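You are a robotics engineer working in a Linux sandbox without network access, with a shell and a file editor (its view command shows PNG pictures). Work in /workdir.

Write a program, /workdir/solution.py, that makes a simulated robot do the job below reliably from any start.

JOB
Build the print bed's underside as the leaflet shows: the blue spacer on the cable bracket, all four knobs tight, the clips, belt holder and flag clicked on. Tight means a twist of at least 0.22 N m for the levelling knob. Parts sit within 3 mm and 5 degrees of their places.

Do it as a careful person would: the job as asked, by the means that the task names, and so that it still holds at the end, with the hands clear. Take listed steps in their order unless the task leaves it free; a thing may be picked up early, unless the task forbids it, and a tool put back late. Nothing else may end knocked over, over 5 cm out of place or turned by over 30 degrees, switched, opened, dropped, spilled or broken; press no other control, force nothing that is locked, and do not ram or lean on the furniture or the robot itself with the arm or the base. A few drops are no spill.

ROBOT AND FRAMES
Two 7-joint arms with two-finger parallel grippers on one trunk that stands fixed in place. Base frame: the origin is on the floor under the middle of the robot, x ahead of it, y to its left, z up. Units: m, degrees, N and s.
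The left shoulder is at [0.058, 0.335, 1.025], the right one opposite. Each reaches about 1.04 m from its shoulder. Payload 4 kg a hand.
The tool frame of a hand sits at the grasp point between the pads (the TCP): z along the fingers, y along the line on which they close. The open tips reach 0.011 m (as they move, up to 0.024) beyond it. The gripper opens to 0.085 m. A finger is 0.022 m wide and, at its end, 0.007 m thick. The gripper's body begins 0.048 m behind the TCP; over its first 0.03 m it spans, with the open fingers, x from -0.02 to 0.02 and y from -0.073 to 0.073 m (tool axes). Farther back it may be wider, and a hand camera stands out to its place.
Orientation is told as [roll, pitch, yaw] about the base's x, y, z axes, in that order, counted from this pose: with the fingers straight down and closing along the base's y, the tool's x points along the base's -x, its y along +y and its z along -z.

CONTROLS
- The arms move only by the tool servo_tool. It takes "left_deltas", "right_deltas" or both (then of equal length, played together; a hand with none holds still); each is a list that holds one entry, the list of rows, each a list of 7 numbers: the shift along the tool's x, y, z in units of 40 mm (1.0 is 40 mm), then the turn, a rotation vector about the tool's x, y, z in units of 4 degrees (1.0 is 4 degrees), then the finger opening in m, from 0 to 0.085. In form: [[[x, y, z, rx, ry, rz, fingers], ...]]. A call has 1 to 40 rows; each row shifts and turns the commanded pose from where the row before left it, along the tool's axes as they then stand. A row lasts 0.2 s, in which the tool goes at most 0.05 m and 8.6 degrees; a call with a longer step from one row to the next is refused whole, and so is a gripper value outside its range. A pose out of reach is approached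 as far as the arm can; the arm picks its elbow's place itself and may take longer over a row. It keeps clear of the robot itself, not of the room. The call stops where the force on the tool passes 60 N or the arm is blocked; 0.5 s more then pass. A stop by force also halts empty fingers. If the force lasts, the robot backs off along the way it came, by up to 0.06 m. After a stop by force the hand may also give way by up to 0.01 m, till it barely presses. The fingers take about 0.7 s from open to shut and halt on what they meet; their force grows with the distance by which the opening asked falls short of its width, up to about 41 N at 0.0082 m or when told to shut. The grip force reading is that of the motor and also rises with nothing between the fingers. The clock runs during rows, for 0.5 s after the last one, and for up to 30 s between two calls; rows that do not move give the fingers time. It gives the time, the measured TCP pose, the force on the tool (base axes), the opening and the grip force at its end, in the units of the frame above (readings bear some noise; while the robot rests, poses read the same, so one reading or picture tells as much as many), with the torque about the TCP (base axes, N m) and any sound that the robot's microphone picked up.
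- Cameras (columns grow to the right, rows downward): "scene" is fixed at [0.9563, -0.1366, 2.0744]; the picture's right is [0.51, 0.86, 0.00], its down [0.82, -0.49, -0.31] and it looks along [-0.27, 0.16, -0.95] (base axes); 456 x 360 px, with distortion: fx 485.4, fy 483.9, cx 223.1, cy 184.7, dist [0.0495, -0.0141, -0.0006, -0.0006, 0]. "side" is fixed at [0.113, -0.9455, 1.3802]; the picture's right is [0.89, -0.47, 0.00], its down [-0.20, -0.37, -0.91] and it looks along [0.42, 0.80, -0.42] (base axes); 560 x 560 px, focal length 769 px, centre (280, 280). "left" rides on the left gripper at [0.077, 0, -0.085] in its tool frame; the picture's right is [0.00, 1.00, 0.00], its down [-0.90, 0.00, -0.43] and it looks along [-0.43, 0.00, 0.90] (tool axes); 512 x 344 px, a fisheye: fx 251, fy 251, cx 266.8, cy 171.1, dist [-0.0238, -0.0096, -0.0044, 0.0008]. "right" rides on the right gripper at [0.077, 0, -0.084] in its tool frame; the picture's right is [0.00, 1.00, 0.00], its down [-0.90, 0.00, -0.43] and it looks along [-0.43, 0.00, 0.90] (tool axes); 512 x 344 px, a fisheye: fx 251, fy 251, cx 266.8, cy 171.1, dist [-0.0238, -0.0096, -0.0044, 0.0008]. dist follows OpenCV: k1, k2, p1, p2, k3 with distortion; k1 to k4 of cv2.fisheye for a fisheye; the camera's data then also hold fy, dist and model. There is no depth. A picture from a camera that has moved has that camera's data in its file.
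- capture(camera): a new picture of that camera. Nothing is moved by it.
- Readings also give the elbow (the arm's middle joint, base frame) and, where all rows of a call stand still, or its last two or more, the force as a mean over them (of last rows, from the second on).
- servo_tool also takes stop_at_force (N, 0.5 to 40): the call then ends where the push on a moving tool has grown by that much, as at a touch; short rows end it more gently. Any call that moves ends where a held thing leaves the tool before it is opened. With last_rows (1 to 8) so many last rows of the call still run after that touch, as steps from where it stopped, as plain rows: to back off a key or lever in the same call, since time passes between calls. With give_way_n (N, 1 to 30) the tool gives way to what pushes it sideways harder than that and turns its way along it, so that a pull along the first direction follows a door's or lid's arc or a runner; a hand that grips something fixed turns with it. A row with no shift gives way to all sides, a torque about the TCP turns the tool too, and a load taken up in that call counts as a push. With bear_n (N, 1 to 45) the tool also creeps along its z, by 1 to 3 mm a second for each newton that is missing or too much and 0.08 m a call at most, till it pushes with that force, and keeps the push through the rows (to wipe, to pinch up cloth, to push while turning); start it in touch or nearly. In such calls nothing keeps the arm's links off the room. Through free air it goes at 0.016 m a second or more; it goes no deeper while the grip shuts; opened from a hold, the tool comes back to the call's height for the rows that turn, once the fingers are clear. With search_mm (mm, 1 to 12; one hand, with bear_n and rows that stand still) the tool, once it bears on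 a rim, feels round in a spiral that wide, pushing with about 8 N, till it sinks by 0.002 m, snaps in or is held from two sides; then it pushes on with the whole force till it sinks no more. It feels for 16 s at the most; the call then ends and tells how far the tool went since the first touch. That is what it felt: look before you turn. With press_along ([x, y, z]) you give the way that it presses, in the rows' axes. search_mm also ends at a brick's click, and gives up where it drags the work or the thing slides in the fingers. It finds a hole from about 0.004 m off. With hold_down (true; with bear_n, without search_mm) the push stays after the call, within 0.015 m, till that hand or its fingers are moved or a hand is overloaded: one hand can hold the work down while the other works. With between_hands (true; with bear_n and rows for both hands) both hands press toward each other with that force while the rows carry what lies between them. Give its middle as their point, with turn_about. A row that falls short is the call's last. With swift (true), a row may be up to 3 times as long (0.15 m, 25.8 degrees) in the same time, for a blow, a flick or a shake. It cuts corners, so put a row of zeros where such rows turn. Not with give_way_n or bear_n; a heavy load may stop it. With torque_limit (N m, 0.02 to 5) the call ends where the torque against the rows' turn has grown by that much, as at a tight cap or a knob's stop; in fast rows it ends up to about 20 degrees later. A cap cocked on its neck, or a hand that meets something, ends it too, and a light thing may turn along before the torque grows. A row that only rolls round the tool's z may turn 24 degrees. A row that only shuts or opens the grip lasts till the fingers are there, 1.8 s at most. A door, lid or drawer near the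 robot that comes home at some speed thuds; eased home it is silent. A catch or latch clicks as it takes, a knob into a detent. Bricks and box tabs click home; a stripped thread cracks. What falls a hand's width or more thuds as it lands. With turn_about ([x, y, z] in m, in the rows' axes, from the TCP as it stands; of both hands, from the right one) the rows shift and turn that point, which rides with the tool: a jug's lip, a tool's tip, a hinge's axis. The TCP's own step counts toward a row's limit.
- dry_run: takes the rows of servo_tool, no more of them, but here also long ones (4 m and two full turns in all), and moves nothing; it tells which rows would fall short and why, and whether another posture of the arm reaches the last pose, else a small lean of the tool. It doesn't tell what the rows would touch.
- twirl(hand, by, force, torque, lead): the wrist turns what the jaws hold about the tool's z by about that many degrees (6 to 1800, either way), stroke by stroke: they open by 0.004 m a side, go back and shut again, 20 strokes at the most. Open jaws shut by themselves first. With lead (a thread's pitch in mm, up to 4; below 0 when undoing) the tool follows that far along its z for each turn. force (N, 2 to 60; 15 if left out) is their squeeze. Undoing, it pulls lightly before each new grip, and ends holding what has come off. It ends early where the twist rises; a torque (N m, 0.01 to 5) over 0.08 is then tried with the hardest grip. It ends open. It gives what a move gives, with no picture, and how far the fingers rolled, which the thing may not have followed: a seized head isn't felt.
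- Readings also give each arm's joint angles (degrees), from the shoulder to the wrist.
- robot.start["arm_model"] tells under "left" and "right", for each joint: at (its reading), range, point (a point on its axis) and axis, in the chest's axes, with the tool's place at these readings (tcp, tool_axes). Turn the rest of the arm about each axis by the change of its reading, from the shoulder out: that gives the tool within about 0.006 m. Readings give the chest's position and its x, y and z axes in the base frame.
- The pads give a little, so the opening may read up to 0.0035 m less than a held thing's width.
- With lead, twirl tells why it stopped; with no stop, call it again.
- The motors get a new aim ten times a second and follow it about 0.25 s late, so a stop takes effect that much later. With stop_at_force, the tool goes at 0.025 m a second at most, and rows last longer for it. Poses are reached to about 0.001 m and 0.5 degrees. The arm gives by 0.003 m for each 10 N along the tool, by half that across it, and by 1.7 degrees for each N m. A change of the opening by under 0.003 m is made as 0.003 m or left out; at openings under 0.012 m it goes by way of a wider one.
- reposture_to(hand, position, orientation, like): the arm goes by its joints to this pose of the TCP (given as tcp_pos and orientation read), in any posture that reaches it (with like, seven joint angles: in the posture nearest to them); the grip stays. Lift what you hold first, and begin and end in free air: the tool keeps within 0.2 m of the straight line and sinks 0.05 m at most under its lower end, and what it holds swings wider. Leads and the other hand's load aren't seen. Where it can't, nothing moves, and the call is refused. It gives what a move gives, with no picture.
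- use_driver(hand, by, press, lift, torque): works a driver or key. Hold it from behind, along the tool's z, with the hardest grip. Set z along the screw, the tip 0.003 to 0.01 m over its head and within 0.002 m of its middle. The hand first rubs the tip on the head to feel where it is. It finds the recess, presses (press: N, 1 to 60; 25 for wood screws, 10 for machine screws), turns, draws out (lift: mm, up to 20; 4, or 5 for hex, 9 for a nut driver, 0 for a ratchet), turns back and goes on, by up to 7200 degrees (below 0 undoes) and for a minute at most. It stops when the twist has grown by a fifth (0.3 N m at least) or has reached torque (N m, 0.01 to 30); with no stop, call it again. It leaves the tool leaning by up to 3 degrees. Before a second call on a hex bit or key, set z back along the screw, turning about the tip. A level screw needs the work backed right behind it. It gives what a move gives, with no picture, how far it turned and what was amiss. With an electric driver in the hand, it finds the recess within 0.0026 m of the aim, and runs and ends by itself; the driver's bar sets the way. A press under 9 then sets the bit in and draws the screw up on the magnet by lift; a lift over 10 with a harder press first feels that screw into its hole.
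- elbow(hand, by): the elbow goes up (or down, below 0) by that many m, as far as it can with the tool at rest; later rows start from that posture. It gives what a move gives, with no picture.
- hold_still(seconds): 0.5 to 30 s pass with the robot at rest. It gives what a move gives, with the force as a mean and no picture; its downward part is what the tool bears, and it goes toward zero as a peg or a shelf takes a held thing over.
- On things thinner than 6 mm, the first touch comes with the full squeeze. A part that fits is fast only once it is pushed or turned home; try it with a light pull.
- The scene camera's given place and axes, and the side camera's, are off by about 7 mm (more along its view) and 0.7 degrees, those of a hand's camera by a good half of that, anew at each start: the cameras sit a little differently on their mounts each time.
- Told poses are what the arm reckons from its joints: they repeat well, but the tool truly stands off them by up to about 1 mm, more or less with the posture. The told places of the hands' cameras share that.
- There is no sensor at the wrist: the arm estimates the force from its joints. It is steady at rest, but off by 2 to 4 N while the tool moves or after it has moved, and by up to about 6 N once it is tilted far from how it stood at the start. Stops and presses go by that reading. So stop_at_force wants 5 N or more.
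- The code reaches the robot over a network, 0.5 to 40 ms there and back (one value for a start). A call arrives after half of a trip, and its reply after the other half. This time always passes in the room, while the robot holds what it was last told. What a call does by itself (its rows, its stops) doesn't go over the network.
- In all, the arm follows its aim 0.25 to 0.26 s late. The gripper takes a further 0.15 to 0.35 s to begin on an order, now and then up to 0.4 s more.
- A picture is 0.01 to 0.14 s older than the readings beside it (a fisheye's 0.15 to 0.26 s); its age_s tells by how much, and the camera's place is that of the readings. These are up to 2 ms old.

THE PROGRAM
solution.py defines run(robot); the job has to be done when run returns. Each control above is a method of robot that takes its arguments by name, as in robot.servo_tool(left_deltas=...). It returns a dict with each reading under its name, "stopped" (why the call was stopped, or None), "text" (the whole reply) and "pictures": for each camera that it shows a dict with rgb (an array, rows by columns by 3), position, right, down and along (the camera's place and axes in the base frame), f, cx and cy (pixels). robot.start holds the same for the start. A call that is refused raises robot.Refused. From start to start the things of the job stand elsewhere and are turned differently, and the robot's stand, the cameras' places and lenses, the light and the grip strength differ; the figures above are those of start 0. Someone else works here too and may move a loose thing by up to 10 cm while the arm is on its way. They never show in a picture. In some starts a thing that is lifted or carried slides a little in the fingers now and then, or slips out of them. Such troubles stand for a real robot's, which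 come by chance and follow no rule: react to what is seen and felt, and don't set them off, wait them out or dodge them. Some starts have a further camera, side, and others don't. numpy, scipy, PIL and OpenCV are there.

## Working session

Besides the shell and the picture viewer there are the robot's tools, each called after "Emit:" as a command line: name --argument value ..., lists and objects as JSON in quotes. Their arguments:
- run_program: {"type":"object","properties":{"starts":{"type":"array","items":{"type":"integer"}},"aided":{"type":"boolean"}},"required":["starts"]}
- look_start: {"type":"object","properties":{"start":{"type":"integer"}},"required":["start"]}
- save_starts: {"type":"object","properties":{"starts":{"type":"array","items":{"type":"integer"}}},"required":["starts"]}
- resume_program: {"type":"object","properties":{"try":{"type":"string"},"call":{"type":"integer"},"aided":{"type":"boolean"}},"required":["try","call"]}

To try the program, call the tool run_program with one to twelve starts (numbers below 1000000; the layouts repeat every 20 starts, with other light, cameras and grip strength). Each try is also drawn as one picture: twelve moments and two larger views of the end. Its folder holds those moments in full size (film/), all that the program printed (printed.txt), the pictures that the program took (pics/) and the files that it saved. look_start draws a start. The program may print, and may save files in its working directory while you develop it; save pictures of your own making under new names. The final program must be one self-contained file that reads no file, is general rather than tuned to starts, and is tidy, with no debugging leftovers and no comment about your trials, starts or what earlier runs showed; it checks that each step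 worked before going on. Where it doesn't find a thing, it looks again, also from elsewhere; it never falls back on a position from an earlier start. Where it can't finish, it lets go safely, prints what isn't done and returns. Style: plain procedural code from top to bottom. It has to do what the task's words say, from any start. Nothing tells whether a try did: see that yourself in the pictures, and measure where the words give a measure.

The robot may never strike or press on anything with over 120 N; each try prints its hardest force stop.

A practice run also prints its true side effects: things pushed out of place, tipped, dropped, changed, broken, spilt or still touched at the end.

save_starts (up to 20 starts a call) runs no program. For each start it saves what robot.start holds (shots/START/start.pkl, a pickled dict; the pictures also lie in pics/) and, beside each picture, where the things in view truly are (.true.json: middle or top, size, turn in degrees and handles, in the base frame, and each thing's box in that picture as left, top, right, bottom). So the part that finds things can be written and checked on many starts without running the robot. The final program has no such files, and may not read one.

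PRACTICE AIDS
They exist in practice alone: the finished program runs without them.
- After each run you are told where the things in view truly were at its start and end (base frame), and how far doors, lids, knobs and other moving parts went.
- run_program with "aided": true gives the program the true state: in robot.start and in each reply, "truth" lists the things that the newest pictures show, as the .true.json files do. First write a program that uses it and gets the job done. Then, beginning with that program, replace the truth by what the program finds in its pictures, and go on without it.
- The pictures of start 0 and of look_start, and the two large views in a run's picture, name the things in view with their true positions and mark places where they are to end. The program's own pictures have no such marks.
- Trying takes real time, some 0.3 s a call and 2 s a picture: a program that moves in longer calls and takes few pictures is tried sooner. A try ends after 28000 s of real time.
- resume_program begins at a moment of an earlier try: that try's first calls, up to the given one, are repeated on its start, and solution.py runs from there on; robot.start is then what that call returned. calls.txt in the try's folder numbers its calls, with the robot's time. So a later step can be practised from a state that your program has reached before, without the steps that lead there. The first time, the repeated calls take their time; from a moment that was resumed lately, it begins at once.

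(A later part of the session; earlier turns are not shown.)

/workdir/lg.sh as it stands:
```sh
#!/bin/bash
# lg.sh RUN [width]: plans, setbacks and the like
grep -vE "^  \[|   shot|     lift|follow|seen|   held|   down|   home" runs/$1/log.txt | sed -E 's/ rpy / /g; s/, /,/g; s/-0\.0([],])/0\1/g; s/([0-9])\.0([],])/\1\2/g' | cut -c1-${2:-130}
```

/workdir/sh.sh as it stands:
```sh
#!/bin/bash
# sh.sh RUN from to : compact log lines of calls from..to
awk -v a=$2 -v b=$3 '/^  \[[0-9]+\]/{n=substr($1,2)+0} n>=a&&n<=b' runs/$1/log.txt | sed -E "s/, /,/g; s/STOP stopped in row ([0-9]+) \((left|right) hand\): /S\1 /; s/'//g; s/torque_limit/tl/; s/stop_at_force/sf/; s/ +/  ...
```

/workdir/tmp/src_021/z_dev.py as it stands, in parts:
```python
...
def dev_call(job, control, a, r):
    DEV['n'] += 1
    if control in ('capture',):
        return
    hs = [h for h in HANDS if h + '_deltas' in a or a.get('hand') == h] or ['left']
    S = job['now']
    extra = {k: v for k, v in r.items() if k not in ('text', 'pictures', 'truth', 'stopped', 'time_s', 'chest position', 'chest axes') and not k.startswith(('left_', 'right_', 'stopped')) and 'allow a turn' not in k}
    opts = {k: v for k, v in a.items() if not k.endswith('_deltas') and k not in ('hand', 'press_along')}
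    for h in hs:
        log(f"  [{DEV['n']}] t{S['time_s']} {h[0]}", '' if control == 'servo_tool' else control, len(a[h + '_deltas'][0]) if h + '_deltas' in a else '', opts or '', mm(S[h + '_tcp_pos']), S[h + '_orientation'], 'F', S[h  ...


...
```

```bash
cd /workdir && for s in 24 27; do echo == $s; ./lg.sh 028_start$s 150 | awk '/^STEP 6/,/^STEP 7/'; done; echo == 30; grep -n "passed\|60 N\|blocked" runs/028_start30/log.txt | cut -c1-220; echo == 25;  ./lg.sh 028_start25 150 | tail -30
```

```text
== 24
STEP 6 knob call 153 t 268.5
  plan left pitch 8 cost 9.4 0 take [697.7,-71.9,775.5] [180,-8,-48]
  DROP at row 14 of 23
  SETBACK it slipped out of the fingers
   check knob 0.0 False
   check knob 0.0 False
  plan left pitch 16 cost 17.3 0 take [695.2,-140,776.3] [180,-16,-44.5]
  SETBACK the bed isn't where it was
  set down [682.2,223.6,748.3] [0,0,179.8]
   check knob 0.0 False
   check knob 0.0 False
  plan left pitch 4 cost 5.3 0 take [680.8,222.3,774.9] [180,-4,18.4]
   tight after 2248
   check knob 0.58 [0.2,0.2,-0.1] [-0.1,0,-0.5]
STEP 7 bearing call 280 t 570.4
== 27
STEP 6 knob call 186 t 319.8
  plan left pitch 8 cost 9.4 0 take [698.8,-70.8,776.4] [180,-8,-48.1]
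  DROP at row 11 of 23
  SETBACK it slipped out of the fingers
   check knob 0.0 False
   check knob 0.0 False
  plan shift left cost 150.9 [769.1,91.1,756] [28,0,0.4] take [769.1,93.5,783.9] [180,-30,-89.6]
  drag left 3.0 [772.5,81.5,803.8] [180,-10,-60] [18.7,-999.8,0]
  plan shift left cost 46.5 [769.3,55.6,770.6] [90,0,-177.6] take [766,63.4,787.4] [180,-10,2.4]
  set down [691.1,223.5,766.6] [90,0,-97.6]
  plan left pitch 16 cost 17.4 0 take [696.8,-138.5,777.2] [180,-16,-49.2]
   tight after 2279
   check knob 0.61 [0.1,-0.4,-0.1] [0.1,0,0]
STEP 7 bearing call 300 t 611.2
== 30
325:  [166] t291.3 l  2  [688.4, 75.4, 800.1] [0.2, 7.7, 179.7] F [-0.9, 0.5, 1.0] Tz 0.03 g 17.7 0.3 q7 -21 STOP stopped in row 2 (left hand): the force on the tool passed its limit at 60 N (the readings {'stops so far'
326:  [167] t294.0 l  11  [687.8, 75.6, 889.6] [0.3, 7.8, 179.7] F [0.3, 0.8, -0.1] Tz -0.12 g 17.0 0.0 q7 -21  {'stops so far': '1, the hardest at 60 N'}
335:  [169] t299.6 l  23  [770.1, 148.1, 842.7] [-0.2, -5.4, 15.6] F [-0.6, 0.1, 0.4] Tz -0.13 g 17.0 0.0 q7 144  {'stops so far': '1, the hardest at 60 N'}
336:  [170] t301.5 l  2  [770.0, 148.0, 842.6] [-0.2, -5.4, 15.6] F [-0.7, 0.2, 0.5] Tz -0.14 g 85.3 0.0 q7 144  {'stops so far': '1, the hardest at 60 N'}
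347:  [172] t305.9 l  17  [699.0, -68.8, 831.0] [-0.4, 8.4, 120.5] F [-1.1, 1.5, 0.1] Tz -0.02 g 53.3 0.0 q7 27  {'stops so far': '1, the hardest at 60 N'}
351:  [174] t307.6 l  3  [700.1, -70.0, 803.7] [0.0, 8.1, 121.0] F [-0.6, 0.0, 0.2] Tz -0.01 g 53.3 0.2 q7 27  {'stops so far': '1, the hardest at 60 N'}
352:  [175] t309.6 l  7 {'stop_at_force': 10} [699.8, -70.2, 775.8] [0.0, 8.1, 121.0] F [-0.2, 0.0, 0.9] Tz 0.26 g 53.3 0.0 q7 27  {'stops so far': '1, the hardest at 60 N'}
353:  [176] t311.1 l  2  [699.6, -70.0, 775.7] [0.0, 8.0, 121.5] F [0.2, 0.6, 1.3] Tz 0.1 g 34.7 41.7 q7 26  {'stops so far': '1, the hardest at 60 N'}
355:  [177] t315.4 l  19  [635.1, 95.1, 818.5] [-0.7, 5.2, -149.7] F [-0.1, 0.1, 0.2] Tz 0.15 g 0.0 33.3 q7 -52  {'stops so far': '1, the hardest at 60 N'}
357:  [178] t316.4 l  2  [635.1, 95.1, 818.4] [-0.7, 5.2, -149.7] F [-0.1, -0.1, 0.2] Tz 0.15 g 0.0 33.0 q7 -52  {'stops so far': '1, the hardest at 60 N'}
358:  [179] t317.7 l  2  [635.1, 95.1, 818.4] [-0.7, 5.1, -149.7] F [-0.1, 0.0, 0.3] Tz 0.14 g 10.9 0.1 q7 -52  {'stops so far': '1, the hardest at 60 N'}
359:  [180] t324.1 l  29  [603.1, 149.5, 868.3] [0.1, -5.2, 11.5] F [-0.2, 0.3, -0.1] Tz -0.05 g 10.9 0.0 q7 123  {'stops so far': '1, the hardest at 60 N'}
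360:  [181] t325.8 l  2  [603.1, 149.5, 868.3] [0.1, -5.2, 11.6] F [0.0, 0.3, -0.2] Tz -0.04 g 85.3 0.1 q7 122  {'stops so far': '1, the hardest at 60 N'}
370:  [183] t329.2 l  13  [617.5, 139.5, 868.4] [0.3, -5.3, 102.0] F [-0.1, 0.0, 0.4] Tz 0.01 g 85.3 0.0 q7 46  {'stops so far': '1, the hardest at 60 N'}
371:  [184] t330.1 l  2  [617.4, 139.5, 868.5] [0.2, -5.3, 101.9] F [-0.1, 0.0, 0.6] Tz 0.01 g 85.3 0.1 q7 46  {'stops so far': '1, the hardest at 60 N'}
381:  [186] t333.8 l  14  [600.5, 90.8, 898.6] [-0.3, 0.0, 7.2] F [-0.1, 1.4, 0.1] Tz -0.04 g 85.3 0.0 q7 129  {'stops so far': '1, the hardest at 60 N'}
382:  [187] t334.7 l  2  [600.6, 90.7, 898.7] [-0.3, 0.0, 7.3] F [-0.2, 1.3, 0.0] Tz -0.05 g 85.3 0.0 q7 128  {'stops so far': '1, the hardest at 60 N'}
386:  [189] t337.4 l  3  [654.6, 68.7, 859.9] [0.4, -4.8, 6.1] F [-0.6, -0.4, 0.1] Tz 0.02 g 85.3 0.0 q7 130  {'stops so far': '1, the hardest at 60 N'}
387:  [190] t338.3 l  2  [654.5, 68.8, 859.9] [0.4, -4.8, 6.1] F [-0.5, -0.4, 0.0] Tz 0.01 g 85.3 0.0 q7 130  {'stops so far': '1, the hardest at 60 N'}
391:  [192] t344.3 l  12  [429.1, 445.6, 1023.8] [-0.2, -5.2, 55.2] F [0.4, -1.1, 0.3] Tz -0.02 g 85.3 0.2 q7 129  {'stops so far': '1, the hardest at 60 N'}
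392:  [193] t349.0 r  17  [662.6, 57.9, 828.6] [0.1, 50.0, -90.3] F [-2.3, 0.4, 1.9] Tz -0.07 g 44.3 0.1 q7 88  {'stops so far': '1, the hardest at 60 N'}
393:  [194] t350.9 r  7 {'stop_at_force': 10} [662.0, 57.6, 800.1] [0.0, 50.0, -90.3] F [-4.2, -1.0, 1.2] Tz -0.39 g 44.3 0.1 q7 90  {'stops so far': '1, the hardest at 60 N'}
394:  [195] t352.5 r  2  [662.1, 57.5, 800.2] [0.1, 50.0, -90.3] F [-4.3, -1.0, 1.3] Tz -0.41 g 36.3 41.7 q7 90  {'stops so far': '1, the hardest at 60 N'}
396:  [196] t355.9 r  14  [702.3, -84.1, 788.5] [0.1, 50.1, -90.3] F [-2.1, -0.3, 1.3] Tz -0.11 g 36.3 41.9 q7 97  {'stops so far': '1, the hardest at 60 N'}
397:  [197] t357.2 r  4 {'stop_at_force': 8} [701.2, -84.2, 774.2] [0.0, 50.1, -90.2] F [-4.0, 1.2, 4.8] Tz -0.22 g 36.3 42.0 q7 98  {'stops so far': '1, the hardest at 60 N'}
398:  [198] t358.5 r  2  [701.1, -84.4, 773.2] [0.0, 50.1, -90.3] F [-2.7, 0.0, 2.3] Tz -0.17 g 48.0 0.1 q7 98  {'stops so far': '1, the hardest at 60 N'}
399:  [199] t362.9 r  19  [428.9, -445.7, 1025.4] [0.0, -5.0, -54.7] F [-1.5, -0.3, 2.1] Tz 0.14 g 48.0 0.0 q7 128  {'stops so far': '1, the hardest at 60 N'}
400:  [200] t365.9 l  12  [627.2, 66.3, 932.2] [0.1, -0.1, 6.1] F [-0.8, 1.1, 0.4] Tz 0.05 g 85.3 0.1 q7 132  {'stops so far': '1, the hardest at 60 N'}
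401:  [201] t366.9 l  2  [627.1, 66.0, 932.3] [0.1, -0.2, 6.1] F [-0.5, 1.2, 0.4] Tz 0.06 g 85.3 0.0 q7 132  {'stops so far': '1, the hardest at 60 N'}
405:  [203] t374.3 l  28  [696.3, -72.5, 831.1] [0.6, 8.5, 177.8] F [0.1, 0.1, 1.1] Tz 0.12 g 53.3 0.1 q7 -34  {'stops so far': '1, the hardest at 60 N'}
409:  [205] t376.4 l  3  [697.4, -73.5, 804.1] [0.0, 8.0, 178.6] F [-0.7, 0.1, 0.4] Tz -0.03 g 53.3 0.1 q7 -35  {'stops so far': '1, the hardest at 60 N'}
410:  [206] t378.4 l  7 {'stop_at_force': 10} [697.8, -72.9, 776.5] [0.0, 8.0, 178.6] F [-0.1, 0.9, -0.4] Tz -0.02 g 53.3 0.0 q7 -35  {'stops so far': '1, the hardest at 60 N'}
411:  [207] t379.9 l  2  [697.2, -73.8, 776.1] [0.0, 8.0, 178.5] F [-0.7, 1.6, -0.5] Tz -0.04 g 34.1 42.1 q7 -35  {'stops so far': '1, the hardest at 60 N'}
412:  [208] t384.6 l  21  [612.5, 149.7, 813.8] [-0.2, 7.9, -150.0] F [-0.3, 0.7, 1.2] Tz 0.03 g 34.1 41.7 q7 -59  {'stops so far': '1, the hardest at 60 N'}
416:  [210] t385.8 l  2  [612.5, 149.7, 811.6] [-0.2, 7.9, -150.0] F [0.0, 0.1, 1.5] Tz 0.08 g 34.1 41.6 q7 -59  {'stops so far': '1, the hardest at 60 N'}
417:  [211] t386.5 l  1  [612.5, 149.8, 810.2] [-0.2, 7.9, -150.0] F [-0.1, 0.7, 1.3] Tz 0.06 g 34.1 41.3 q7 -59  {'stops so far': '1, the hardest at 60 N'}
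418:  [212] t387.4 l  2 {'stop_at_force': 7} [612.6, 149.7, 807.0] [-0.1, 7.9, -150.0] F [-0.2, 0.7, 4.0] Tz 0.14 g 34.1 42.1 q7 -59  {'stops so far': '1, the hardest at 60 N'}
420:  [213] t392.1 l  21 {'torque_limit': 0.35} [618.3, 154.0, 806.1] [0.1, 8.1, 41.7] F [0.2, 0.4, 2.6] Tz 0.1 g 34.1 42.1 q7 98  {'stops so far': '1, the hardest at 60 N'}
421:  [214] t393.5 l  2  [617.5, 153.6, 804.6] [0.1, 8.1, 41.7] F [-0.6, 0.9, -0.3] Tz 0.14 g 44.3 0.0 q7 98  {'stops so far': '1, the hardest at 60 N'}
422:  [215] t399.6 l  28  [615.5, 151.3, 803.8] [0.2, -0.1, -98.2] F [0.5, 0.3, 0.4] Tz -0.03 g 44.3 0.2 q7 -97  {'stops so far': '1, the hardest at 60 N'}
423:  [216] t401.2 l  2  [615.4, 151.1, 803.7] [0.2, -0.1, -98.7] F [0.2, 0.5, 0.9] Tz 0.03 g 34.7 41.2 q7 -96  {'stops so far': '1, the hardest at 60 N'}
424:  [217] t405.7 l  20 {'torque_limit': 0.35} [615.7, 151.6, 802.8] [0.2, 0.2, 41.6] F [1.7, -2.2, 0.5] Tz 0.03 g 34.4 41.7 q7 92  {'stops so far': '1, the hardest at 60 N'}
425:  [218] t407.0 l  2  [615.0, 152.1, 802.6] [-0.2, -0.2, 41.6] F [0.1, -0.3, 0.4] Tz 0.12 g 44.3 0.0 q7 92  {'stops so far': '1, the hardest at 60 N'}
426:  [219] t411.0 l  11  [615.5, 151.4, 804.0] [0.2, -0.2, -98.4] F [0.4, -0.1, 0.8] Tz -0.12 g 44.3 0.0 q7 -66  {'stops so far': '1, the hardest at 60 N'}
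427:  [220] t412.5 l  2  [615.6, 151.5, 804.0] [0.2, -0.2, -98.4] F [0.2, 0.0, 1.1] Tz -0.13 g 35.3 42.2 q7 -66  {'stops so far': '1, the hardest at 60 N'}
428:  [221] t421.4 l  20 {'torque_limit': 0.35} [615.4, 151.5, 803.8] [0.2, -0.1, 42.1] F [-0.2, 0.4, 0.1] Tz 0.04 g 35.3 42.1 q7 124  {'stops so far': '1, the hardest at 60 N'}
429:  [222] t423.5 l  2  [615.4, 151.5, 803.9] [0.2, 0.0, 41.6] F [0.2, 0.4, 0.6] Tz -0.13 g 43.7 0.1 q7 124  {'stops so far': '1, the hardest at 60 N'}
430:  [223] t427.6 l  11  [615.9, 152.2, 805.1] [0.1, 0.0, -98.1] F [-0.3, 0.5, 0.3] Tz 0.03 g 43.7 0.0 q7 -63  {'stops so far': '1, the hardest at 60 N'}
431:  [224] t429.5 l  2  [615.4, 152.0, 804.4] [0.0, 0.0, -98.1] F [-0.5, 0.4, 0.5] Tz 0.15 g 35.7 41.4 q7 -63  {'stops so far': '1, the hardest at 60 N'}
432:  [225] t434.1 l  20 {'torque_limit': 0.35} [615.0, 151.2, 803.8] [0.0, 0.0, 41.3] F [-2.0, -1.3, 0.8] Tz 0.11 g 35.7 41.2 q7 133  {'stops so far': '1, the hardest at 60 N'}
433:  [226] t435.4 l  2  [615.8, 151.5, 804.1] [0.0, 0.0, 41.7] F [-0.6, 1.6, 0.7] Tz 0.21 g 44.0 0.1 q7 133  {'stops so far': '1, the hardest at 60 N'}
434:  [227] t439.7 l  11  [615.9, 152.1, 803.7] [0.0, 0.0, -98.2] F [-0.5, -0.6, 0.4] Tz 0.04 g 44.3 0.0 q7 -61  {'stops so far': '1, the hardest at 60 N'}
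435:  [228] t441.6 l  2  [615.9, 152.3, 803.7] [-0.1, 0.0, -98.2] F [-0.5, -0.3, 0.4] Tz 0.09 g 36.0 41.1 q7 -61  {'stops so far': '1, the hardest at 60 N'}
436:  [229] t446.1 l  20 {'torque_limit': 0.35} [615.2, 151.3, 802.9] [0.0, 0.0, 41.4] F [-3.2, 0.7, 0.0] Tz 0.08 g 36.0 41.6 q7 138  {'stops so far': '1, the hardest at 60 N'}
437:  [230] t447.4 l  2  [616.4, 151.1, 804.0] [0.0, 0.0, 41.7] F [-0.4, 0.3, 0.5] Tz -0.06 g 44.3 0.0 q7 138  {'stops so far': '1, the hardest at 60 N'}
438:  [231] t451.8 l  11  [616.2, 151.8, 803.8] [0.0, -0.1, -98.1] F [0.2, 0.4, 0.0] Tz -0.06 g 44.3 0.1 q7 -61  {'stops so far': '1, the hardest at 60 N'}
439:  [232] t453.3 l  2  [616.1, 151.9, 803.6] [0.0, -0.1, -98.2] F [0.1, 0.6, 0.2] Tz -0.08 g 36.0 42.0 q7 -61  {'stops so far': '1, the hardest at 60 N'}
440:  [233] t460.6 l  20 {'torque_limit': 0.35} [615.4, 151.6, 802.8] [0.0, -0.2, 41.9] F [-1.6, 2.1, -0.4] Tz -0.06 g 36.0 42.4 q7 139  {'stops so far': '1, the hardest at 60 N'}
441:  [234] t462.7 l  2  [615.7, 151.5, 803.3] [0.0, -0.2, 41.9] F [0.3, 0.8, 0.0] Tz 0.07 g 44.3 0.0 q7 139  {'stops so far': '1, the hardest at 60 N'}
442:  [235] t467.0 l  11  [615.8, 152.3, 803.4] [0.0, 0.0, -98.0] F [-0.8, 0.1, 0.3] Tz 0.09 g 44.3 0.0 q7 -61  {'stops so far': '1, the hardest at 60 N'}
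443:  [236] t468.6 l  2  [615.6, 151.2, 803.7] [-0.1, 0.0, -98.4] F [-0.2, 1.3, 0.0] Tz 0.05 g 35.7 41.6 q7 -61  {'stops so far': '1, the hardest at 60 N'}
444:  [237] t473.1 l  20 {'torque_limit': 0.35} [615.6, 151.6, 802.6] [0.0, -0.1, 41.3] F [-0.1, 1.1, 0.3] Tz 0.13 g 35.7 42.2 q7 141  {'stops so far': '1, the hardest at 60 N'}
445:  [238] t474.4 l  2  [615.6, 151.6, 802.8] [0.0, -0.1, 41.8] F [0.7, 0.8, 1.2] Tz -0.02 g 44.3 0.0 q7 140  {'stops so far': '1, the hardest at 60 N'}
446:  [239] t478.9 l  11  [616.3, 151.1, 802.2] [0.0, -0.2, -98.2] F [0.1, 0.8, 0.7] Tz -0.03 g 44.3 0.1 q7 -60  {'stops so far': '1, the hardest at 60 N'}
447:  [240] t480.9 l  2  [615.9, 151.3, 802.1] [-0.1, -0.2, -98.1] F [0.4, 0.2, 0.5] Tz 0.02 g 35.3 41.2 q7 -60  {'stops so far': '1, the hardest at 60 N'}
448:  [241] t486.2 l  20 {'torque_limit': 0.35} [615.2, 151.4, 801.8] [0.2, -0.1, 41.6] F [-0.5, 0.2, 0.5] Tz 0.11 g 35.3 41.3 q7 142  {'stops so far': '1, the hardest at 60 N'}
449:  [242] t488.3 l  2  [615.3, 151.3, 802.2] [0.2, 0.0, 41.6] F [-0.1, 0.2, 0.5] Tz 0.12 g 44.0 0.2 q7 142  {'stops so far': '1, the hardest at 60 N'}
450:  [243] t492.7 l  11  [616.0, 151.7, 802.8] [0.2, -0.1, -98.2] F [-0.9, 1.1, 0.8] Tz -0.11 g 44.0 0.0 q7 -60  {'stops so far': '1, the hardest at 60 N'}
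451:  [244] t494.7 l  2  [616.2, 151.8, 802.7] [0.0, -0.1, -98.2] F [-0.4, 0.6, 0.6] Tz 0.07 g 34.7 41.5 q7 -60  {'stops so far': '1, the hardest at 60 N'}
452:  [245] t499.2 l  20 {'torque_limit': 0.35} [615.8, 151.6, 802.0] [0.1, -0.1, 41.6] F [0.1, 0.0, 0.2] Tz 0.03 g 34.7 40.8 q7 143  {'stops so far': '1, the hardest at 60 N'}
453:  [246] t500.6 l  2  [615.8, 151.6, 802.0] [0.1, -0.1, 41.6] F [0.3, -0.1, 0.3] Tz 0.01 g 44.3 0.1 q7 143  {'stops so far': '1, the hardest at 60 N'}
454:  [247] t505.0 l  11  [616.0, 151.3, 801.1] [-0.1, -0.1, -98.0] F [0.6, 1.1, 0.3] Tz 0.0 g 44.3 0.1 q7 -60  {'stops so far': '1, the hardest at 60 N'}
455:  [248] t506.5 l  2  [615.8, 151.8, 801.3] [-0.1, -0.1, -98.1] F [-0.5, 0.6, 0.1] Tz 0.1 g 34.1 41.8 q7 -60  {'stops so far': '1, the hardest at 60 N'}
456:  [249] t511.8 l  20 {'torque_limit': 0.35} [615.7, 151.5, 801.3] [0.0, -0.1, 41.6] F [0.4, 0.1, -0.3] Tz 0.17 g 34.1 41.3 q7 145  {'stops so far': '1, the hardest at 60 N'}
457:  [250] t513.9 l  2  [615.5, 151.6, 801.6] [0.0, -0.1, 41.6] F [-1.2, 1.3, 0.7] Tz 0.09 g 44.0 0.0 q7 145  {'stops so far': '1, the hardest at 60 N'}
458:  [251] t518.3 l  11  [616.1, 151.9, 801.9] [-0.3, -0.1, -98.2] F [-0.2, 0.7, -0.2] Tz 0.04 g 44.0 0.0 q7 -59  {'stops so far': '1, the hardest at 60 N'}
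459:  [252] t519.9 l  2  [615.9, 152.1, 801.7] [-0.1, -0.1, -98.4] F [-1.3, 1.0, -0.3] Tz 0.08 g 34.7 41.8 q7 -59  {'stops so far': '1, the hardest at 60 N'}
460:  [253] t522.0 l  20 {'torque_limit': 0.35} [615.9, 151.3, 801.2] [-0.1, 0.1, -135.3] F [-0.7, 0.9, 0.2] Tz -0.2 g 34.4 42.1 q7 -24 STOP stopped in row 5 (left hand): the torque grew by the amount asked; the commande
461:  [254] t522.9 l  2  [616.6, 152.2, 801.1] [0.0, 0.0, -140.9] F [-0.2, -0.8, 0.4] Tz 0.35 g 34.4 41.6 q7 -18  {'stops so far': '1, the hardest at 60 N'}
462:  [255] t523.8 l  2  [616.7, 152.2, 801.1] [0.1, 0.1, -146.9] F [1.4, -1.4, 0.9] Tz 0.52 g 34.4 41.3 q7 -12  {'stops so far': '1, the hardest at 60 N'}
463:  [256] t524.9 l  2  [616.7, 152.1, 801.0] [0.0, 0.0, -153.3] F [2.2, -0.7, 0.3] Tz 0.35 g 34.4 41.9 q7 -6  {'stops so far': '1, the hardest at 60 N'}
464:  [257] t525.8 l  2  [616.7, 152.0, 800.9] [0.0, 0.1, -159.7] F [1.4, -1.3, 0.1] Tz 0.54 g 34.1 41.6 q7 0  {'stops so far': '1, the hardest at 60 N'}
465:  [258] t526.7 l  2  [616.7, 152.0, 800.9] [0.0, 0.1, -166.2] F [3.3, -1.0, 1.0] Tz 0.63 g 34.1 42.4 q7 6  {'stops so far': '1, the hardest at 60 N'}
466:  [259] t527.9 l  2  [616.2, 152.1, 800.8] [-0.1, 0.0, -172.7] F [3.5, 0.8, 0.7] Tz 0.55 g 34.4 41.7 q7 12  {'stops so far': '1, the hardest at 60 N'}
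467:  [260] t529.0 l  2  [615.3, 151.1, 801.9] [-0.1, 0.0, -173.8] F [0.6, 0.6, -0.7] Tz -0.06 g 44.0 0.0 q7 13  {'stops so far': '1, the hardest at 60 N'}
469:  [261] t531.1 l  8  [615.8, 151.7, 851.4] [-0.1, 0.0, -173.7] F [-1.1, 0.8, -0.5] Tz -0.03 g 44.0 0.1 q7 11  {'stops so far': '1, the hardest at 60 N'}
< truncated lines 119-277 >
... g 32.9 41.5 q7 -36  {'heard': 'snap', 'stops so far': '1, the hardest at 60 N'}
853:  [473] t896.1 r  6 {'bear_n': 3} [660.6, 112.8, 810.6] [-0.1, 8.1, 179.3] F [0.8, 1.3, 4.7] Tz 0.1 g 32.9 41.3 q7 -36  {'stops so far': '1, the hardest at 60 N'}
855:  [474] t897.4 r  2  [660.4, 111.9, 809.5] [0.4, 8.0, 179.3] F [1.3, -1.8, 1.0] Tz 0.12 g 44.0 0.1 q7 -36  {'stops so far': '1, the hardest at 60 N'}
856:  [475] t899.5 r  8  [661.0, 112.0, 859.5] [-0.7, 8.7, 179.2] F [-0.6, -2.0, 0.8] Tz 0.09 g 44.0 0.0 q7 -36  {'stops so far': '1, the hardest at 60 N'}
866:  [477] t905.1 r  23  [693.5, -180.4, 855.4] [-0.1, -4.9, -17.0] F [-0.6, 1.0, 1.3] Tz -0.09 g 44.0 0.2 q7 138  {'stops so far': '1, the hardest at 60 N'}
867:  [478] t906.6 r  2  [693.5, -180.5, 855.5] [-0.1, -4.9, -17.0] F [0.6, 0.0, 1.0] Tz -0.09 g 85.3 0.0 q7 138  {'stops so far': '1, the hardest at 60 N'}
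871:  [480] t915.1 r  37  [702.3, -170.1, 801.3] [0.0, 60.2, 108.4] F [1.3, -1.9, -0.1] Tz 0.2 g 21.1 0.0 q7 -104  {'stops so far': '1, the hardest at 60 N'}
872:  [481] t917.0 r  7 {'stop_at_force': 10} [702.1, -170.1, 774.1] [0.1, 60.2, 108.5] F [0.9, -2.2, -0.5] Tz -0.06 g 21.1 0.1 q7 -106  {'stops so far': '1, the hardest at 60 N'}
873:  [482] t918.5 r  2  [702.1, -170.0, 774.3] [0.0, 60.2, 108.4] F [1.2, -2.2, -0.2] Tz -0.06 g 12.1 41.6 q7 -106  {'stops so far': '1, the hardest at 60 N'}
875:  [483] t923.9 r  23  [703.8, -220.9, 790.3] [-0.2, -30.1, 108.6] F [-1.9, 0.6, 1.6] Tz 0.05 g 12.1 41.6 q7 -57  {'stops so far': '1, the hardest at 60 N'}
876:  [484] t925.2 r  4 {'stop_at_force': 8} [703.9, -220.8, 777.4] [-0.2, -30.1, 108.6] F [-2.5, -0.5, 4.6] Tz 0.0 g 12.1 41.6 q7 -57  {'stops so far': '1, the hardest at 60 N'}
877:  [485] t926.6 r  2  [703.7, -221.0, 776.0] [-0.2, -30.1, 108.6] F [-1.5, 0.2, 2.5] Tz 0.05 g 23.6 0.1 q7 -57  {'stops so far': '1, the hardest at 60 N'}
878:  [486] t934.7 r  38  [674.3, -174.0, 914.3] [0.1, 0.2, -17.2] F [-0.1, -1.4, 0.7] Tz 0.1 g 23.6 0.0 q7 142  {'stops so far': '1, the hardest at 60 N'}
879:  [487] t936.8 r  2  [674.4, -174.0, 914.3] [0.1, 0.2, -17.2] F [0.0, -1.7, 0.5] Tz 0.1 g 85.3 0.0 q7 142  {'stops so far': '1, the hardest at 60 N'}
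883:  [489] t943.0 r  24  [699.7, -213.8, 839.7] [0.2, 3.9, -161.1] F [1.0, -0.4, 1.1] Tz 0.12 g 51.2 0.0 q7 17  {'stops so far': '1, the hardest at 60 N'}
887:  [491] t944.6 r  3  [699.6, -214.3, 811.9] [0.2, 3.9, -162.4] F [1.0, -1.4, 2.4] Tz 0.33 g 51.2 0.1 q7 17  {'stops so far': '1, the hardest at 60 N'}
888:  [492] t946.6 r  7 {'stop_at_force': 10} [700.0, -213.8, 783.9] [0.2, 3.9, -162.3] F [-0.5, -0.3, 2.9] Tz 0.29 g 51.2 0.0 q7 17  {'stops so far': '1, the hardest at 60 N'}
889:  [493] t948.1 r  2  [700.1, -213.8, 784.2] [0.2, 3.9, -162.3] F [-0.7, -0.5, 3.0] Tz 0.27 g 32.9 41.8 q7 17  {'stops so far': '1, the hardest at 60 N'}
890:  [494] t953.0 r  22  [687.8, 38.7, 824.4] [-0.2, 4.0, 179.2] F [0.6, -0.7, 2.4] Tz 0.19 g 32.9 41.9 q7 -27  {'stops so far': '1, the hardest at 60 N'}
894:  [496] t954.2 r  2  [687.9, 38.9, 822.3] [-0.2, 4.0, 179.2] F [0.2, -0.9, 3.1] Tz 0.16 g 32.9 42.0 q7 -27  {'stops so far': '1, the hardest at 60 N'}
895:  [497] t954.9 r  1  [686.6, 37.9, 820.2] [-0.2, 4.0, 179.2] F [-0.1, -1.0, 2.6] Tz 0.26 g 32.9 41.4 q7 -27  {'stops so far': '1, the hardest at 60 N'}
896:  [498] t956.1 r  3 {'stop_at_force': 7} [687.0, 38.6, 811.5] [0.2, 4.1, 179.2] F [-0.7, -1.4, 5.1] Tz 0.28 g 32.9 42.2 q7 -27  {'stops so far': '1, the hardest at 60 N'}
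898:  [499] t957.8 r  6 {'bear_n': 16} [686.7, 38.7, 811.3] [0.0, 4.6, 179.3] F [0.0, -1.1, 16.4] Tz 0.3 g 32.9 42.0 q7 -27  {'stops so far': '1, the hardest at 60 N'}
899:  [500] t959.5 r  6 {'bear_n': 24} [686.7, 38.7, 810.2] [0.0, 4.8, 179.3] F [0.2, -1.0, 24.6] Tz 0.22 g 32.9 41.7 q7 -27  {'heard': 'snap', 'stops so far': '1, the hardest at 60 N'}
900:  [501] t961.3 r  6 {'bear_n': 3} [687.2, 38.7, 810.1] [0.2, 3.9, 179.2] F [-2.3, -0.8, 4.2] Tz 0.22 g 32.9 41.8 q7 -28  {'stops so far': '1, the hardest at 60 N'}
902:  [502] t962.6 r  2  [687.8, 38.6, 810.3] [0.2, 3.9, 179.2] F [0.2, 0.1, 1.8] Tz 0.1 g 44.0 0.0 q7 -28  {'stops so far': '1, the hardest at 60 N'}
903:  [503] t964.7 r  8  [687.4, 38.7, 860.5] [-0.2, 5.1, 178.8] F [1.1, -0.4, 0.7] Tz -0.03 g 44.0 0.1 q7 -28  {'stops so far': '1, the hardest at 60 N'}
913:  [505] t969.1 r  17  [426.5, -444.7, 1024.8] [0.4, -5.0, -55.0] F [-0.1, -0.3, 1.7] Tz 0.11 g 44.0 0.1 q7 137  {'stops so far': '1, the hardest at 60 N'}
914:  [506] t973.8 l  20  [635.6, -73.2, 831.5] [-0.2, 0.0, -0.9] F [-0.5, 1.5, 1.9] Tz -0.02 g 48.0 0.1 q7 149  {'stops so far': '1, the hardest at 60 N'}
918:  [508] t975.3 l  3  [635.3, -71.9, 803.8] [0.4, 0.0, 0.1] F [-0.7, 0.9, 1.8] Tz 0.23 g 48.0 0.0 q7 148  {'stops so far': '1, the hardest at 60 N'}
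919:  [509] t977.3 l  7 {'stop_at_force': 10} [635.8, -72.2, 776.5] [-0.1, 0.1, 0.1] F [-0.7, 1.0, 1.8] Tz 0.12 g 48.0 0.1 q7 148  {'stops so far': '1, the hardest at 60 N'}
920:  [510] t978.8 l  2  [635.8, -72.2, 776.7] [-0.1, 0.0, 0.1] F [-0.8, 1.0, 1.8] Tz 0.12 g 30.1 41.8 q7 148  {'stops so far': '1, the hardest at 60 N'}
921:  [511] t984.1 l  24  [689.9, 75.2, 816.1] [0.0, 0.1, 89.2] F [-0.4, 0.9, 0.3] Tz -0.03 g 30.1 41.9 q7 78  {'stops so far': '1, the hardest at 60 N'}
925:  [513] t985.3 l  2  [689.8, 75.3, 813.1] [0.0, 0.1, 89.2] F [-0.7, 1.3, 1.5] Tz -0.01 g 30.1 41.7 q7 78  {'stops so far': '1, the hardest at 60 N'}
926:  [514] t986.0 l  1  [689.2, 75.9, 811.4] [0.0, -0.4, 89.7] F [-0.6, 1.0, 1.3] Tz -0.03 g 30.1 42.5 q7 78  {'stops so far': '1, the hardest at 60 N'}
927:  [515] t987.3 l  3 {'stop_at_force': 7} [689.9, 75.3, 809.2] [0.0, -0.4, 89.7] F [-0.6, 1.4, 2.3] Tz 0.17 g 30.1 42.3 q7 78 STOP stopped in row 3 (left hand): the force on the tool changed by as much as was asked; t
929:  [516] t988.5 l  3 {'stop_at_force': 11} [689.8, 75.6, 809.1] [-0.3, 0.2, 89.3] F [-2.3, 1.9, 11.2] Tz 0.17 g 30.1 41.6 q7 79  {'stops so far': '1, the hardest at 60 N'}
931:  [517] t990.2 l  6 {'bear_n': 14} [689.3, 75.7, 808.5] [-0.5, 0.4, 89.2] F [-2.3, 1.1, 14.3] Tz 0.11 g 30.1 42.1 q7 79  {'stops so far': '1, the hardest at 60 N'}
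933:  [518] t991.9 l  6 {'bear_n': 16} [689.3, 76.1, 807.6] [-0.6, 0.4, 89.2] F [-1.6, 1.3, 16.2] Tz 0.07 g 30.1 41.7 q7 79  {'stops so far': '1, the hardest at 60 N'}
934:  [519] t993.6 l  6 {'bear_n': 24} [689.1, 76.2, 806.6] [-1.1, 0.5, 89.2] F [-1.1, 1.9, 25.0] Tz 0.1 g 30.1 42.0 q7 79  {'stops so far': '1, the hardest at 60 N'}
935:  [520] t995.4 l  6 {'bear_n': 32} [688.9, 76.2, 802.8] [-1.3, 0.5, 89.1] F [1.8, 1.0, 32.5] Tz 0.1 g 30.1 41.1 q7 79  {'heard': 'snap', 'stops so far': '1, the hardest at 60 N'}
936:  [521] t997.1 l  6 {'bear_n': 3} [689.2, 76.0, 802.7] [-0.3, 0.2, 89.2] F [1.5, 1.2, 5.3] Tz 0.11 g 30.1 41.4 q7 79  {'stops so far': '1, the hardest at 60 N'}
938:  [522] t998.4 l  2  [688.5, 75.9, 800.6] [0.2, 0.1, 89.2] F [0.3, 2.1, -0.1] Tz 0.03 g 41.2 0.1 q7 78  {'stops so far': '1, the hardest at 60 N'}
939:  [523] t1000.6 l  8  [688.5, 76.4, 851.0] [0.2, 0.1, 89.2] F [-0.3, 1.3, -0.7] Tz -0.04 g 41.2 0.1 q7 77  {'stops so far': '1, the hardest at 60 N'}
949:  [525] t1004.9 l  13  [430.4, 445.5, 1024.9] [0.2, -5.1, 55.0] F [-1.3, 0.4, 0.7] Tz -0.09 g 41.2 0.1 q7 144  {'stops so far': '1, the hardest at 60 N'}
950:  [526] t1009.8 r  22  [637.3, -134.8, 832.6] [-0.1, 0.1, 179.7] F [0.2, -1.4, 2.8] Tz 0.16 g 38.1 0.0 q7 -14  {'stops so far': '1, the hardest at 60 N'}
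954:  [528] t1011.3 r  3  [637.9, -136.9, 805.2] [-0.1, 0.1, 179.6] F [0.2, -1.2, 2.8] Tz 0.16 g 38.1 0.0 q7 -13  {'stops so far': '1, the hardest at 60 N'}
955:  [529] t1013.2 r  7 {'stop_at_force': 10} [637.9, -136.9, 777.4] [-0.1, 0.1, 179.7] F [0.3, -1.1, 0.7] Tz 0.12 g 38.1 0.1 q7 -13  {'stops so far': '1, the hardest at 60 N'}
956:  [530] t1014.8 r  2  [637.9, -136.8, 777.5] [-0.1, 0.1, 179.7] F [0.5, -0.8, 0.6] Tz 0.14 g 20.1 41.4 q7 -13  {'stops so far': '1, the hardest at 60 N'}
958:  [531] t1019.3 r  20  [651.2, 53.8, 816.9] [0.2, 0.0, 179.6] F [-0.3, -0.4, 1.2] Tz 0.13 g 0.0 30.4 q7 -31  {'stops so far': '1, the hardest at 60 N'}
960:  [532] t1020.2 r  2  [651.2, 53.8, 817.0] [0.2, 0.0, 179.6] F [-0.3, -0.4, 1.1] Tz 0.14 g 0.0 30.2 q7 -31  {'stops so far': '1, the hardest at 60 N'}
961:  [533] t1021.6 r  2  [651.2, 53.8, 817.0] [0.2, 0.0, 179.6] F [-0.5, -0.5, 1.5] Tz 0.13 g 10.9 0.1 q7 -31  {'stops so far': '1, the hardest at 60 N'}
962:  [534] t1027.7 r  28  [637.9, 52.4, 873.3] [0.0, -5.3, 3.0] F [-0.2, -0.5, 2.0] Tz 0.06 g 10.9 0.0 q7 142  {'stops so far': '1, the hardest at 60 N'}
963:  [535] t1029.6 r  2  [637.8, 52.5, 873.0] [0.0, -5.2, 3.0] F [-0.1, -0.5, 1.7] Tz 0.08 g 85.3 0.0 q7 142  {'stops so far': '1, the hardest at 60 N'}
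973:  [537] t1033.2 r  13  [643.7, 61.0, 873.2] [3.2, -3.0, -87.4] F [-0.4, -1.0, 2.5] Tz 0.01 g 85.3 0.1 q7 56  {'stops so far': '1, the hardest at 60 N'}
974:  [538] t1034.2 r  2  [643.7, 60.8, 873.4] [3.2, -3.0, -87.4] F [-0.4, -1.0, 2.6] Tz 0.0 g 85.3 0.0 q7 56  {'stops so far': '1, the hardest at 60 N'}
984:  [540] t1037.8 r  13  [615.9, 51.7, 897.9] [0.0, -0.3, 3.2] F [-0.2, -0.6, 0.4] Tz 0.03 g 85.3 0.1 q7 143  {'stops so far': '1, the hardest at 60 N'}
985:  [541] t1038.7 r  2  [615.9, 51.8, 897.8] [0.0, -0.3, 3.1] F [0.2, -0.5, 0.5] Tz 0.03 g 85.3 0.1 q7 143  {'stops so far': '1, the hardest at 60 N'}
989:  [543] t1040.4 r  3  [608.8, 58.5, 854.8] [-0.1, -4.8, 4.8] F [-0.7, -1.1, 1.6] Tz 0.06 g 85.3 0.0 q7 140  {'stops so far': '1, the hardest at 60 N'}
990:  [544] t1041.3 r  2  [608.6, 58.5, 854.5] [-0.1, -4.7, 4.8] F [-0.6, -1.2, 1.6] Tz 0.07 g 85.3 0.0 q7 140  {'stops so far': '1, the hardest at 60 N'}
994:  [546] t1044.1 r  9  [615.6, 62.3, 808.1] [0.0, -30.1, -11.5] F [-0.3, -1.4, 2.1] Tz 0.24 g 29.1 0.2 q7 98  {'stops so far': '1, the hardest at 60 N'}
995:  [547] t1046.0 r  7 {'stop_at_force': 10} [616.1, 62.1, 780.3] [0.0, -30.1, -11.5] F [0.8, -0.7, 0.9] Tz 0.14 g 29.1 0.1 q7 96  {'stops so far': '1, the hardest at 60 N'}
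996:  [548] t1047.5 r  2  [616.2, 62.2, 781.3] [0.0, -30.1, -11.5] F [0.7, -1.0, 0.9] Tz 0.17 g 20.1 41.5 q7 96  {'stops so far': '1, the hardest at 60 N'}
998:  [549] t1053.0 r  24  [643.3, -91.7, 785.1] [-0.1, 60.1, -72.1] F [-5.3, -0.5, 1.1] Tz -0.61 g 20.1 42.2 q7 116  {'stops so far': '1, the hardest at 60 N'}
999:  [550] t1054.3 r  4 {'stop_at_force': 8} [643.1, -91.9, 772.9] [0.1, 60.1, -72.0] F [-3.5, -1.7, 4.0] Tz -0.57 g 20.1 42.0 q7 116  {'stops so far': '1, the hardest at 60 N'}
1000:  [551] t1055.6 r  2  [643.2, -92.1, 770.5] [0.1, 60.1, -71.5] F [-3.2, -0.7, 1.3] Tz -0.42 g 31.3 0.1 q7 116  {'stops so far': '1, the hardest at 60 N'}
1001:  [552] t1060.3 r  20  [590.5, 56.5, 909.9] [-0.1, 0.1, 4.6] F [-0.6, -1.3, 0.7] Tz 0.08 g 31.3 0.2 q7 139  {'stops so far': '1, the hardest at 60 N'}
1002:  [553] t1062.2 r  2  [590.6, 56.3, 910.0] [-0.1, 0.1, 4.6] F [-0.8, -1.2, 0.8] Tz 0.08 g 85.3 0.1 q7 139  {'stops so far': '1, the hardest at 60 N'}
1006:  [555] t1066.4 r  15  [636.1, -72.0, 831.5] [0.0, 0.0, -70.4] F [0.4, -1.7, 1.2] Tz 0.17 g 38.1 0.0 q7 80  {'stops so far': '1, the hardest at 60 N'}
1010:  [557] t1067.8 r  3  [637.0, -71.4, 804.0] [-0.1, -0.1, -71.8] F [-1.6, -0.8, 1.9] Tz 0.18 g 38.1 0.0 q7 78  {'stops so far': '1, the hardest at 60 N'}
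1011:  [558] t1069.7 r  7 {'stop_at_force': 10} [636.5, -71.4, 776.7] [0.0, -0.1, -71.8] F [-0.5, -0.7, 1.2] Tz 0.11 g 38.1 0.1 q7 78  {'stops so far': '1, the hardest at 60 N'}
1012:  [559] t1071.2 r  2  [636.6, -71.4, 776.9] [0.0, -0.1, -71.8] F [-0.4, -0.7, 1.4] Tz 0.1 g 20.1 42.0 q7 78  {'stops so far': '1, the hardest at 60 N'}
1013:  [560] t1077.0 r  26  [650.8, 51.0, 816.6] [-0.2, 0.2, 179.6] F [-0.9, -1.6, 1.5] Tz 0.25 g 20.1 41.6 q7 -30  {'stops so far': '1, the hardest at 60 N'}
1017:  [562] t1078.5 r  2  [652.1, 51.6, 814.4] [-0.3, 0.2, 179.6] F [-0.6, -0.5, 0.7] Tz 0.05 g 20.1 41.9 q7 -30  {'stops so far': '1, the hardest at 60 N'}
1018:  [563] t1079.2 r  1  [650.7, 51.8, 812.3] [-0.2, 0.2, 179.6] F [-0.8, 0.0, 1.7] Tz 0.05 g 20.1 42.2 q7 -30  {'stops so far': '1, the hardest at 60 N'}
1019:  [564] t1080.3 r  3 {'stop_at_force': 7} [651.3, 52.2, 804.2] [0.0, -0.1, 179.2] F [-1.6, -1.1, 4.5] Tz 0.16 g 20.1 41.9 q7 -31  {'stops so far': '1, the hardest at 60 N'}
1021:  [565] t1082.1 r  6 {'bear_n': 16} [651.1, 52.0, 803.9] [-0.4, 0.5, 179.2] F [-1.3, -1.8, 17.0] Tz 0.12 g 20.1 41.4 q7 -31  {'stops so far': '1, the hardest at 60 N'}
1022:  [566] t1083.8 r  6 {'bear_n': 24} [650.8, 51.9, 802.9] [-0.3, 0.6, 179.2] F [-0.3, -2.2, 25.6] Tz 0.15 g 20.1 42.2 q7 -31  {'heard': 'snap', 'stops so far': '1, the hardest at 60 N'}
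1023:  [567] t1085.5 r  6 {'bear_n': 3} [651.1, 52.1, 802.9] [0.0, -0.1, 179.2] F [-1.5, -2.2, 4.9] Tz 0.21 g 20.1 41.7 q7 -31  {'stops so far': '1, the hardest at 60 N'}
1025:  [568] t1086.9 r  2  [651.2, 52.0, 800.9] [0.0, -0.1, 179.2] F [-1.6, 0.0, 0.6] Tz 0.22 g 31.3 0.0 q7 -31  {'stops so far': '1, the hardest at 60 N'}
1026:  [569] t1089.0 r  8  [651.2, 51.5, 850.9] [0.0, -0.1, 179.2] F [-0.3, -1.1, 2.0] Tz 0.08 g 31.3 0.1 q7 -31  {'stops so far': '1, the hardest at 60 N'}
1035:  [571] t1093.9 r  17  [428.4, -444.9, 1024.9] [0.0, -4.8, -54.9] F [0.8, -0.9, 1.0] Tz 0.06 g 31.3 0.1 q7 132  {'stops so far': '1, the hardest at 60 N'}
== 25
STEP 2 red spacer call 85 t 152.8
  plan left pitch 12 cost 12.3 0 take [630.1,226,779.6] [180,-12,-15]
  SETBACK the fingers didn't get hold of it
   check red spacer 0.0 False
   check red spacer 0.0 False
  plan left pitch 12 cost 13.4 0 take [685.4,229.6,779.6] [-180,-12,-121.6]
  DROP at row 14 of 21
  SETBACK it slipped out of the fingers
   check red spacer 0.0 False
   check red spacer 0.0 False
  plan left pitch 12 cost 13.4 0 take [732.9,229,779.6] [-180,-12,-123]
   check red spacer 0.69 [-0.1,-0.5,0.3] [-0.1,-0.2,-0.8]
STEP 3 red spacer call 131 t 231.6
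  plan left pitch 0 cost 0.1 0 take [692.3,263.3,777.8] [180,0,-4.4]
   check red spacer 0.74 [0.4,-0.5,-0.1] [0.2,0.2,-0.6]
STEP 4 red spacer call 145 t 251.1
  plan shift right cost 83.4 [762,-35.5,756.6] [90,0,-8.4] take [760.5,-45.5,777.1] [180,-20,81.6]
  set down [762,-35.5,756.6] [90,0,-8.4]
  plan shift right cost 77.3 [762.3,-35.2,756.6] [90,0,-9] take [760.7,-45.3,777.1] [180,-20,81]
  set down [762.3,-35.2,756.6] [90,0,-9]
  plan shift right cost 77.2 [762.7,-34.4,756.6] [90,0,-9.6] take [761,-44.4,777.1] [180,-20,80.4]
  set down [762.7,-34.4,756.6] [90,0,-9.6]
  plan shift right cost 77.1 [762.3,-34.7,756.6] [90,0,-9.5] take [760.6,-44.7,777.1] [-180,-20,80.5]
  set down [762.7,-34.4,756.6] [90,0,-9.5]
  plan shift right cost 76.7 [762.3,-34.3,756.6] [90,0,-10.8] take [760.4,-44.2,777.1] [180,-20,79.2]
  set down [758.9,-51.9,756.6] [90,0,169.2]
  plan shift right cost 73.2 [758.4,-51.3,756.6] [90,0,169.7] take [759.8,-43.6,777.1] [180,-20,79.7]
  set down [761.6,-33.6,756.6] [90,0,-10.3]
GAVE UP no red spacer can be found and taken
GAVE UP no red spacer can be found and taken
```

```bash
cd /workdir && sed -i "s/'chest position', 'chest axes')/'chest position', 'chest axes', 'stops so far')/" src/z_dev.py && sed -i "s/ {'stops so far[^}]*}//; s/, 'stops so far': '[^']*'//" runs/028_start30/log.txt && ./sh.sh 028_start30 152 168 140 | grep -v lift
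```

```text
 [153] t263.9 l 13 [655.7,70.5,898.8] [0.1,-0.4,7.6] F [0.4,-0.2,0.3] Tz -0.01 g 85.3 0.0 q7 138 
 [154] t264.8 l 2 [655.7,70.5,898.4] [0.1,-0.4,7.7] F [0.3,-0.1,0.3] Tz -0.01 g 85.3 0.1 q7 138 
 shot 155 left
 follow bed 0.64 [690.4,75.7,748.4] rpy [0.0,0.0,-0.3]
 seen [(carriage,[695.5,145.7,753.5],0,0,0.74),(knob,[700.7,-71.9,748.5],1,0,0.71),(knob,[770.7,-71.9,748.5],3,0,0.48),(belt holder,[636.7,-
 [156] t275.4 l 26 [695.2,145.2,882.6] [0.0,-0.1,179.4] F [0.5,-0.1,1.2] Tz -0.04 g 85.3 0.1 q7 -14 
 shot 157 left
 seen [(carriage,[695.3,145.7,753.3],0,0,0.73)]
 plan left pitch 8 cost 8.8 0 take [692.0,145.8,784.0] rpy [180.0,-8.0,-0.2]
 [158] t280.1 l 9 [692.0,145.5,811.4] [0.0,7.8,179.8] F [-0.9,0.8,1.1] Tz 0.03 g 17.0 0.2 q7 -15 
 [159] t282.1 l 7 {sf: 10} [692.4,145.6,783.6] [0.0,7.8,179.8] F [-1.4,0.4,1.7] Tz 0.11 g 17.0 0.1 q7 -15 
 [160] t283.6 l 2 [692.4,145.6,783.7] [0.0,7.8,179.8] F [-1.4,0.4,1.5] Tz 0.08 g 6.8 42.2 q7 -15 
 [161] t286.5 l 12 [687.6,75.6,815.8] [0.0,8.1,179.7] F [0.1,0.2,-0.7] Tz 0.01 g 6.8 41.3 q7 -22 
 shot 162 left
 held 0.59 [-0.0,0.5,0.1] rpy [-0.4,0.5,-0.0]
 follow bed 0.76 [690.7,75.3,748.8] rpy [0.0,0.0,-0.4]
 [163] t287.8 l 2 [687.8,75.7,814.1] [0.3,7.8,179.7] F [0.3,-0.7,-1.8] Tz -0.05 g 6.8 42.6 q7 -21 
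 [164] t288.6 l 1 [687.6,75.9,811.9] [0.2,7.7,179.7] F [-0.7,0.2,-0.7] Tz 0.11 g 6.8 41.4 q7 -21 
 [165] t289.9 l 4 {sf: 7} [688.2,75.8,800.9] [0.3,7.8,179.7] F [-1.8,0.9,3.6] Tz 0.11 g 6.8 41.6 q7 -21 
 down 7 off [0.4,0.2,-0.3] entry 10.0
 home off [0.5,0.1,-0.0] 
 [166] t291.3 l 2 [688.4,75.4,800.1] [0.2,7.7,179.7] F [-0.9,0.5,1.0] Tz 0.03 g 17.7 0.3 q7 -21 S2 the force on the tool passed its limit at
 [167] t294.0 l 11 [687.8,75.6,889.6] [0.3,7.8,179.7] F [0.3,0.8,-0.1] Tz -0.12 g 17.0 0.0 q7 -21 
 shot 168 left
 follow bed 0.58 [690.8,76.6,748.6] rpy [-0.0,0.0,-0.3]
 check carriage 0.61 [-0.8,0.3,0.1] rpy [-0.1,-0.0,0.1]
```

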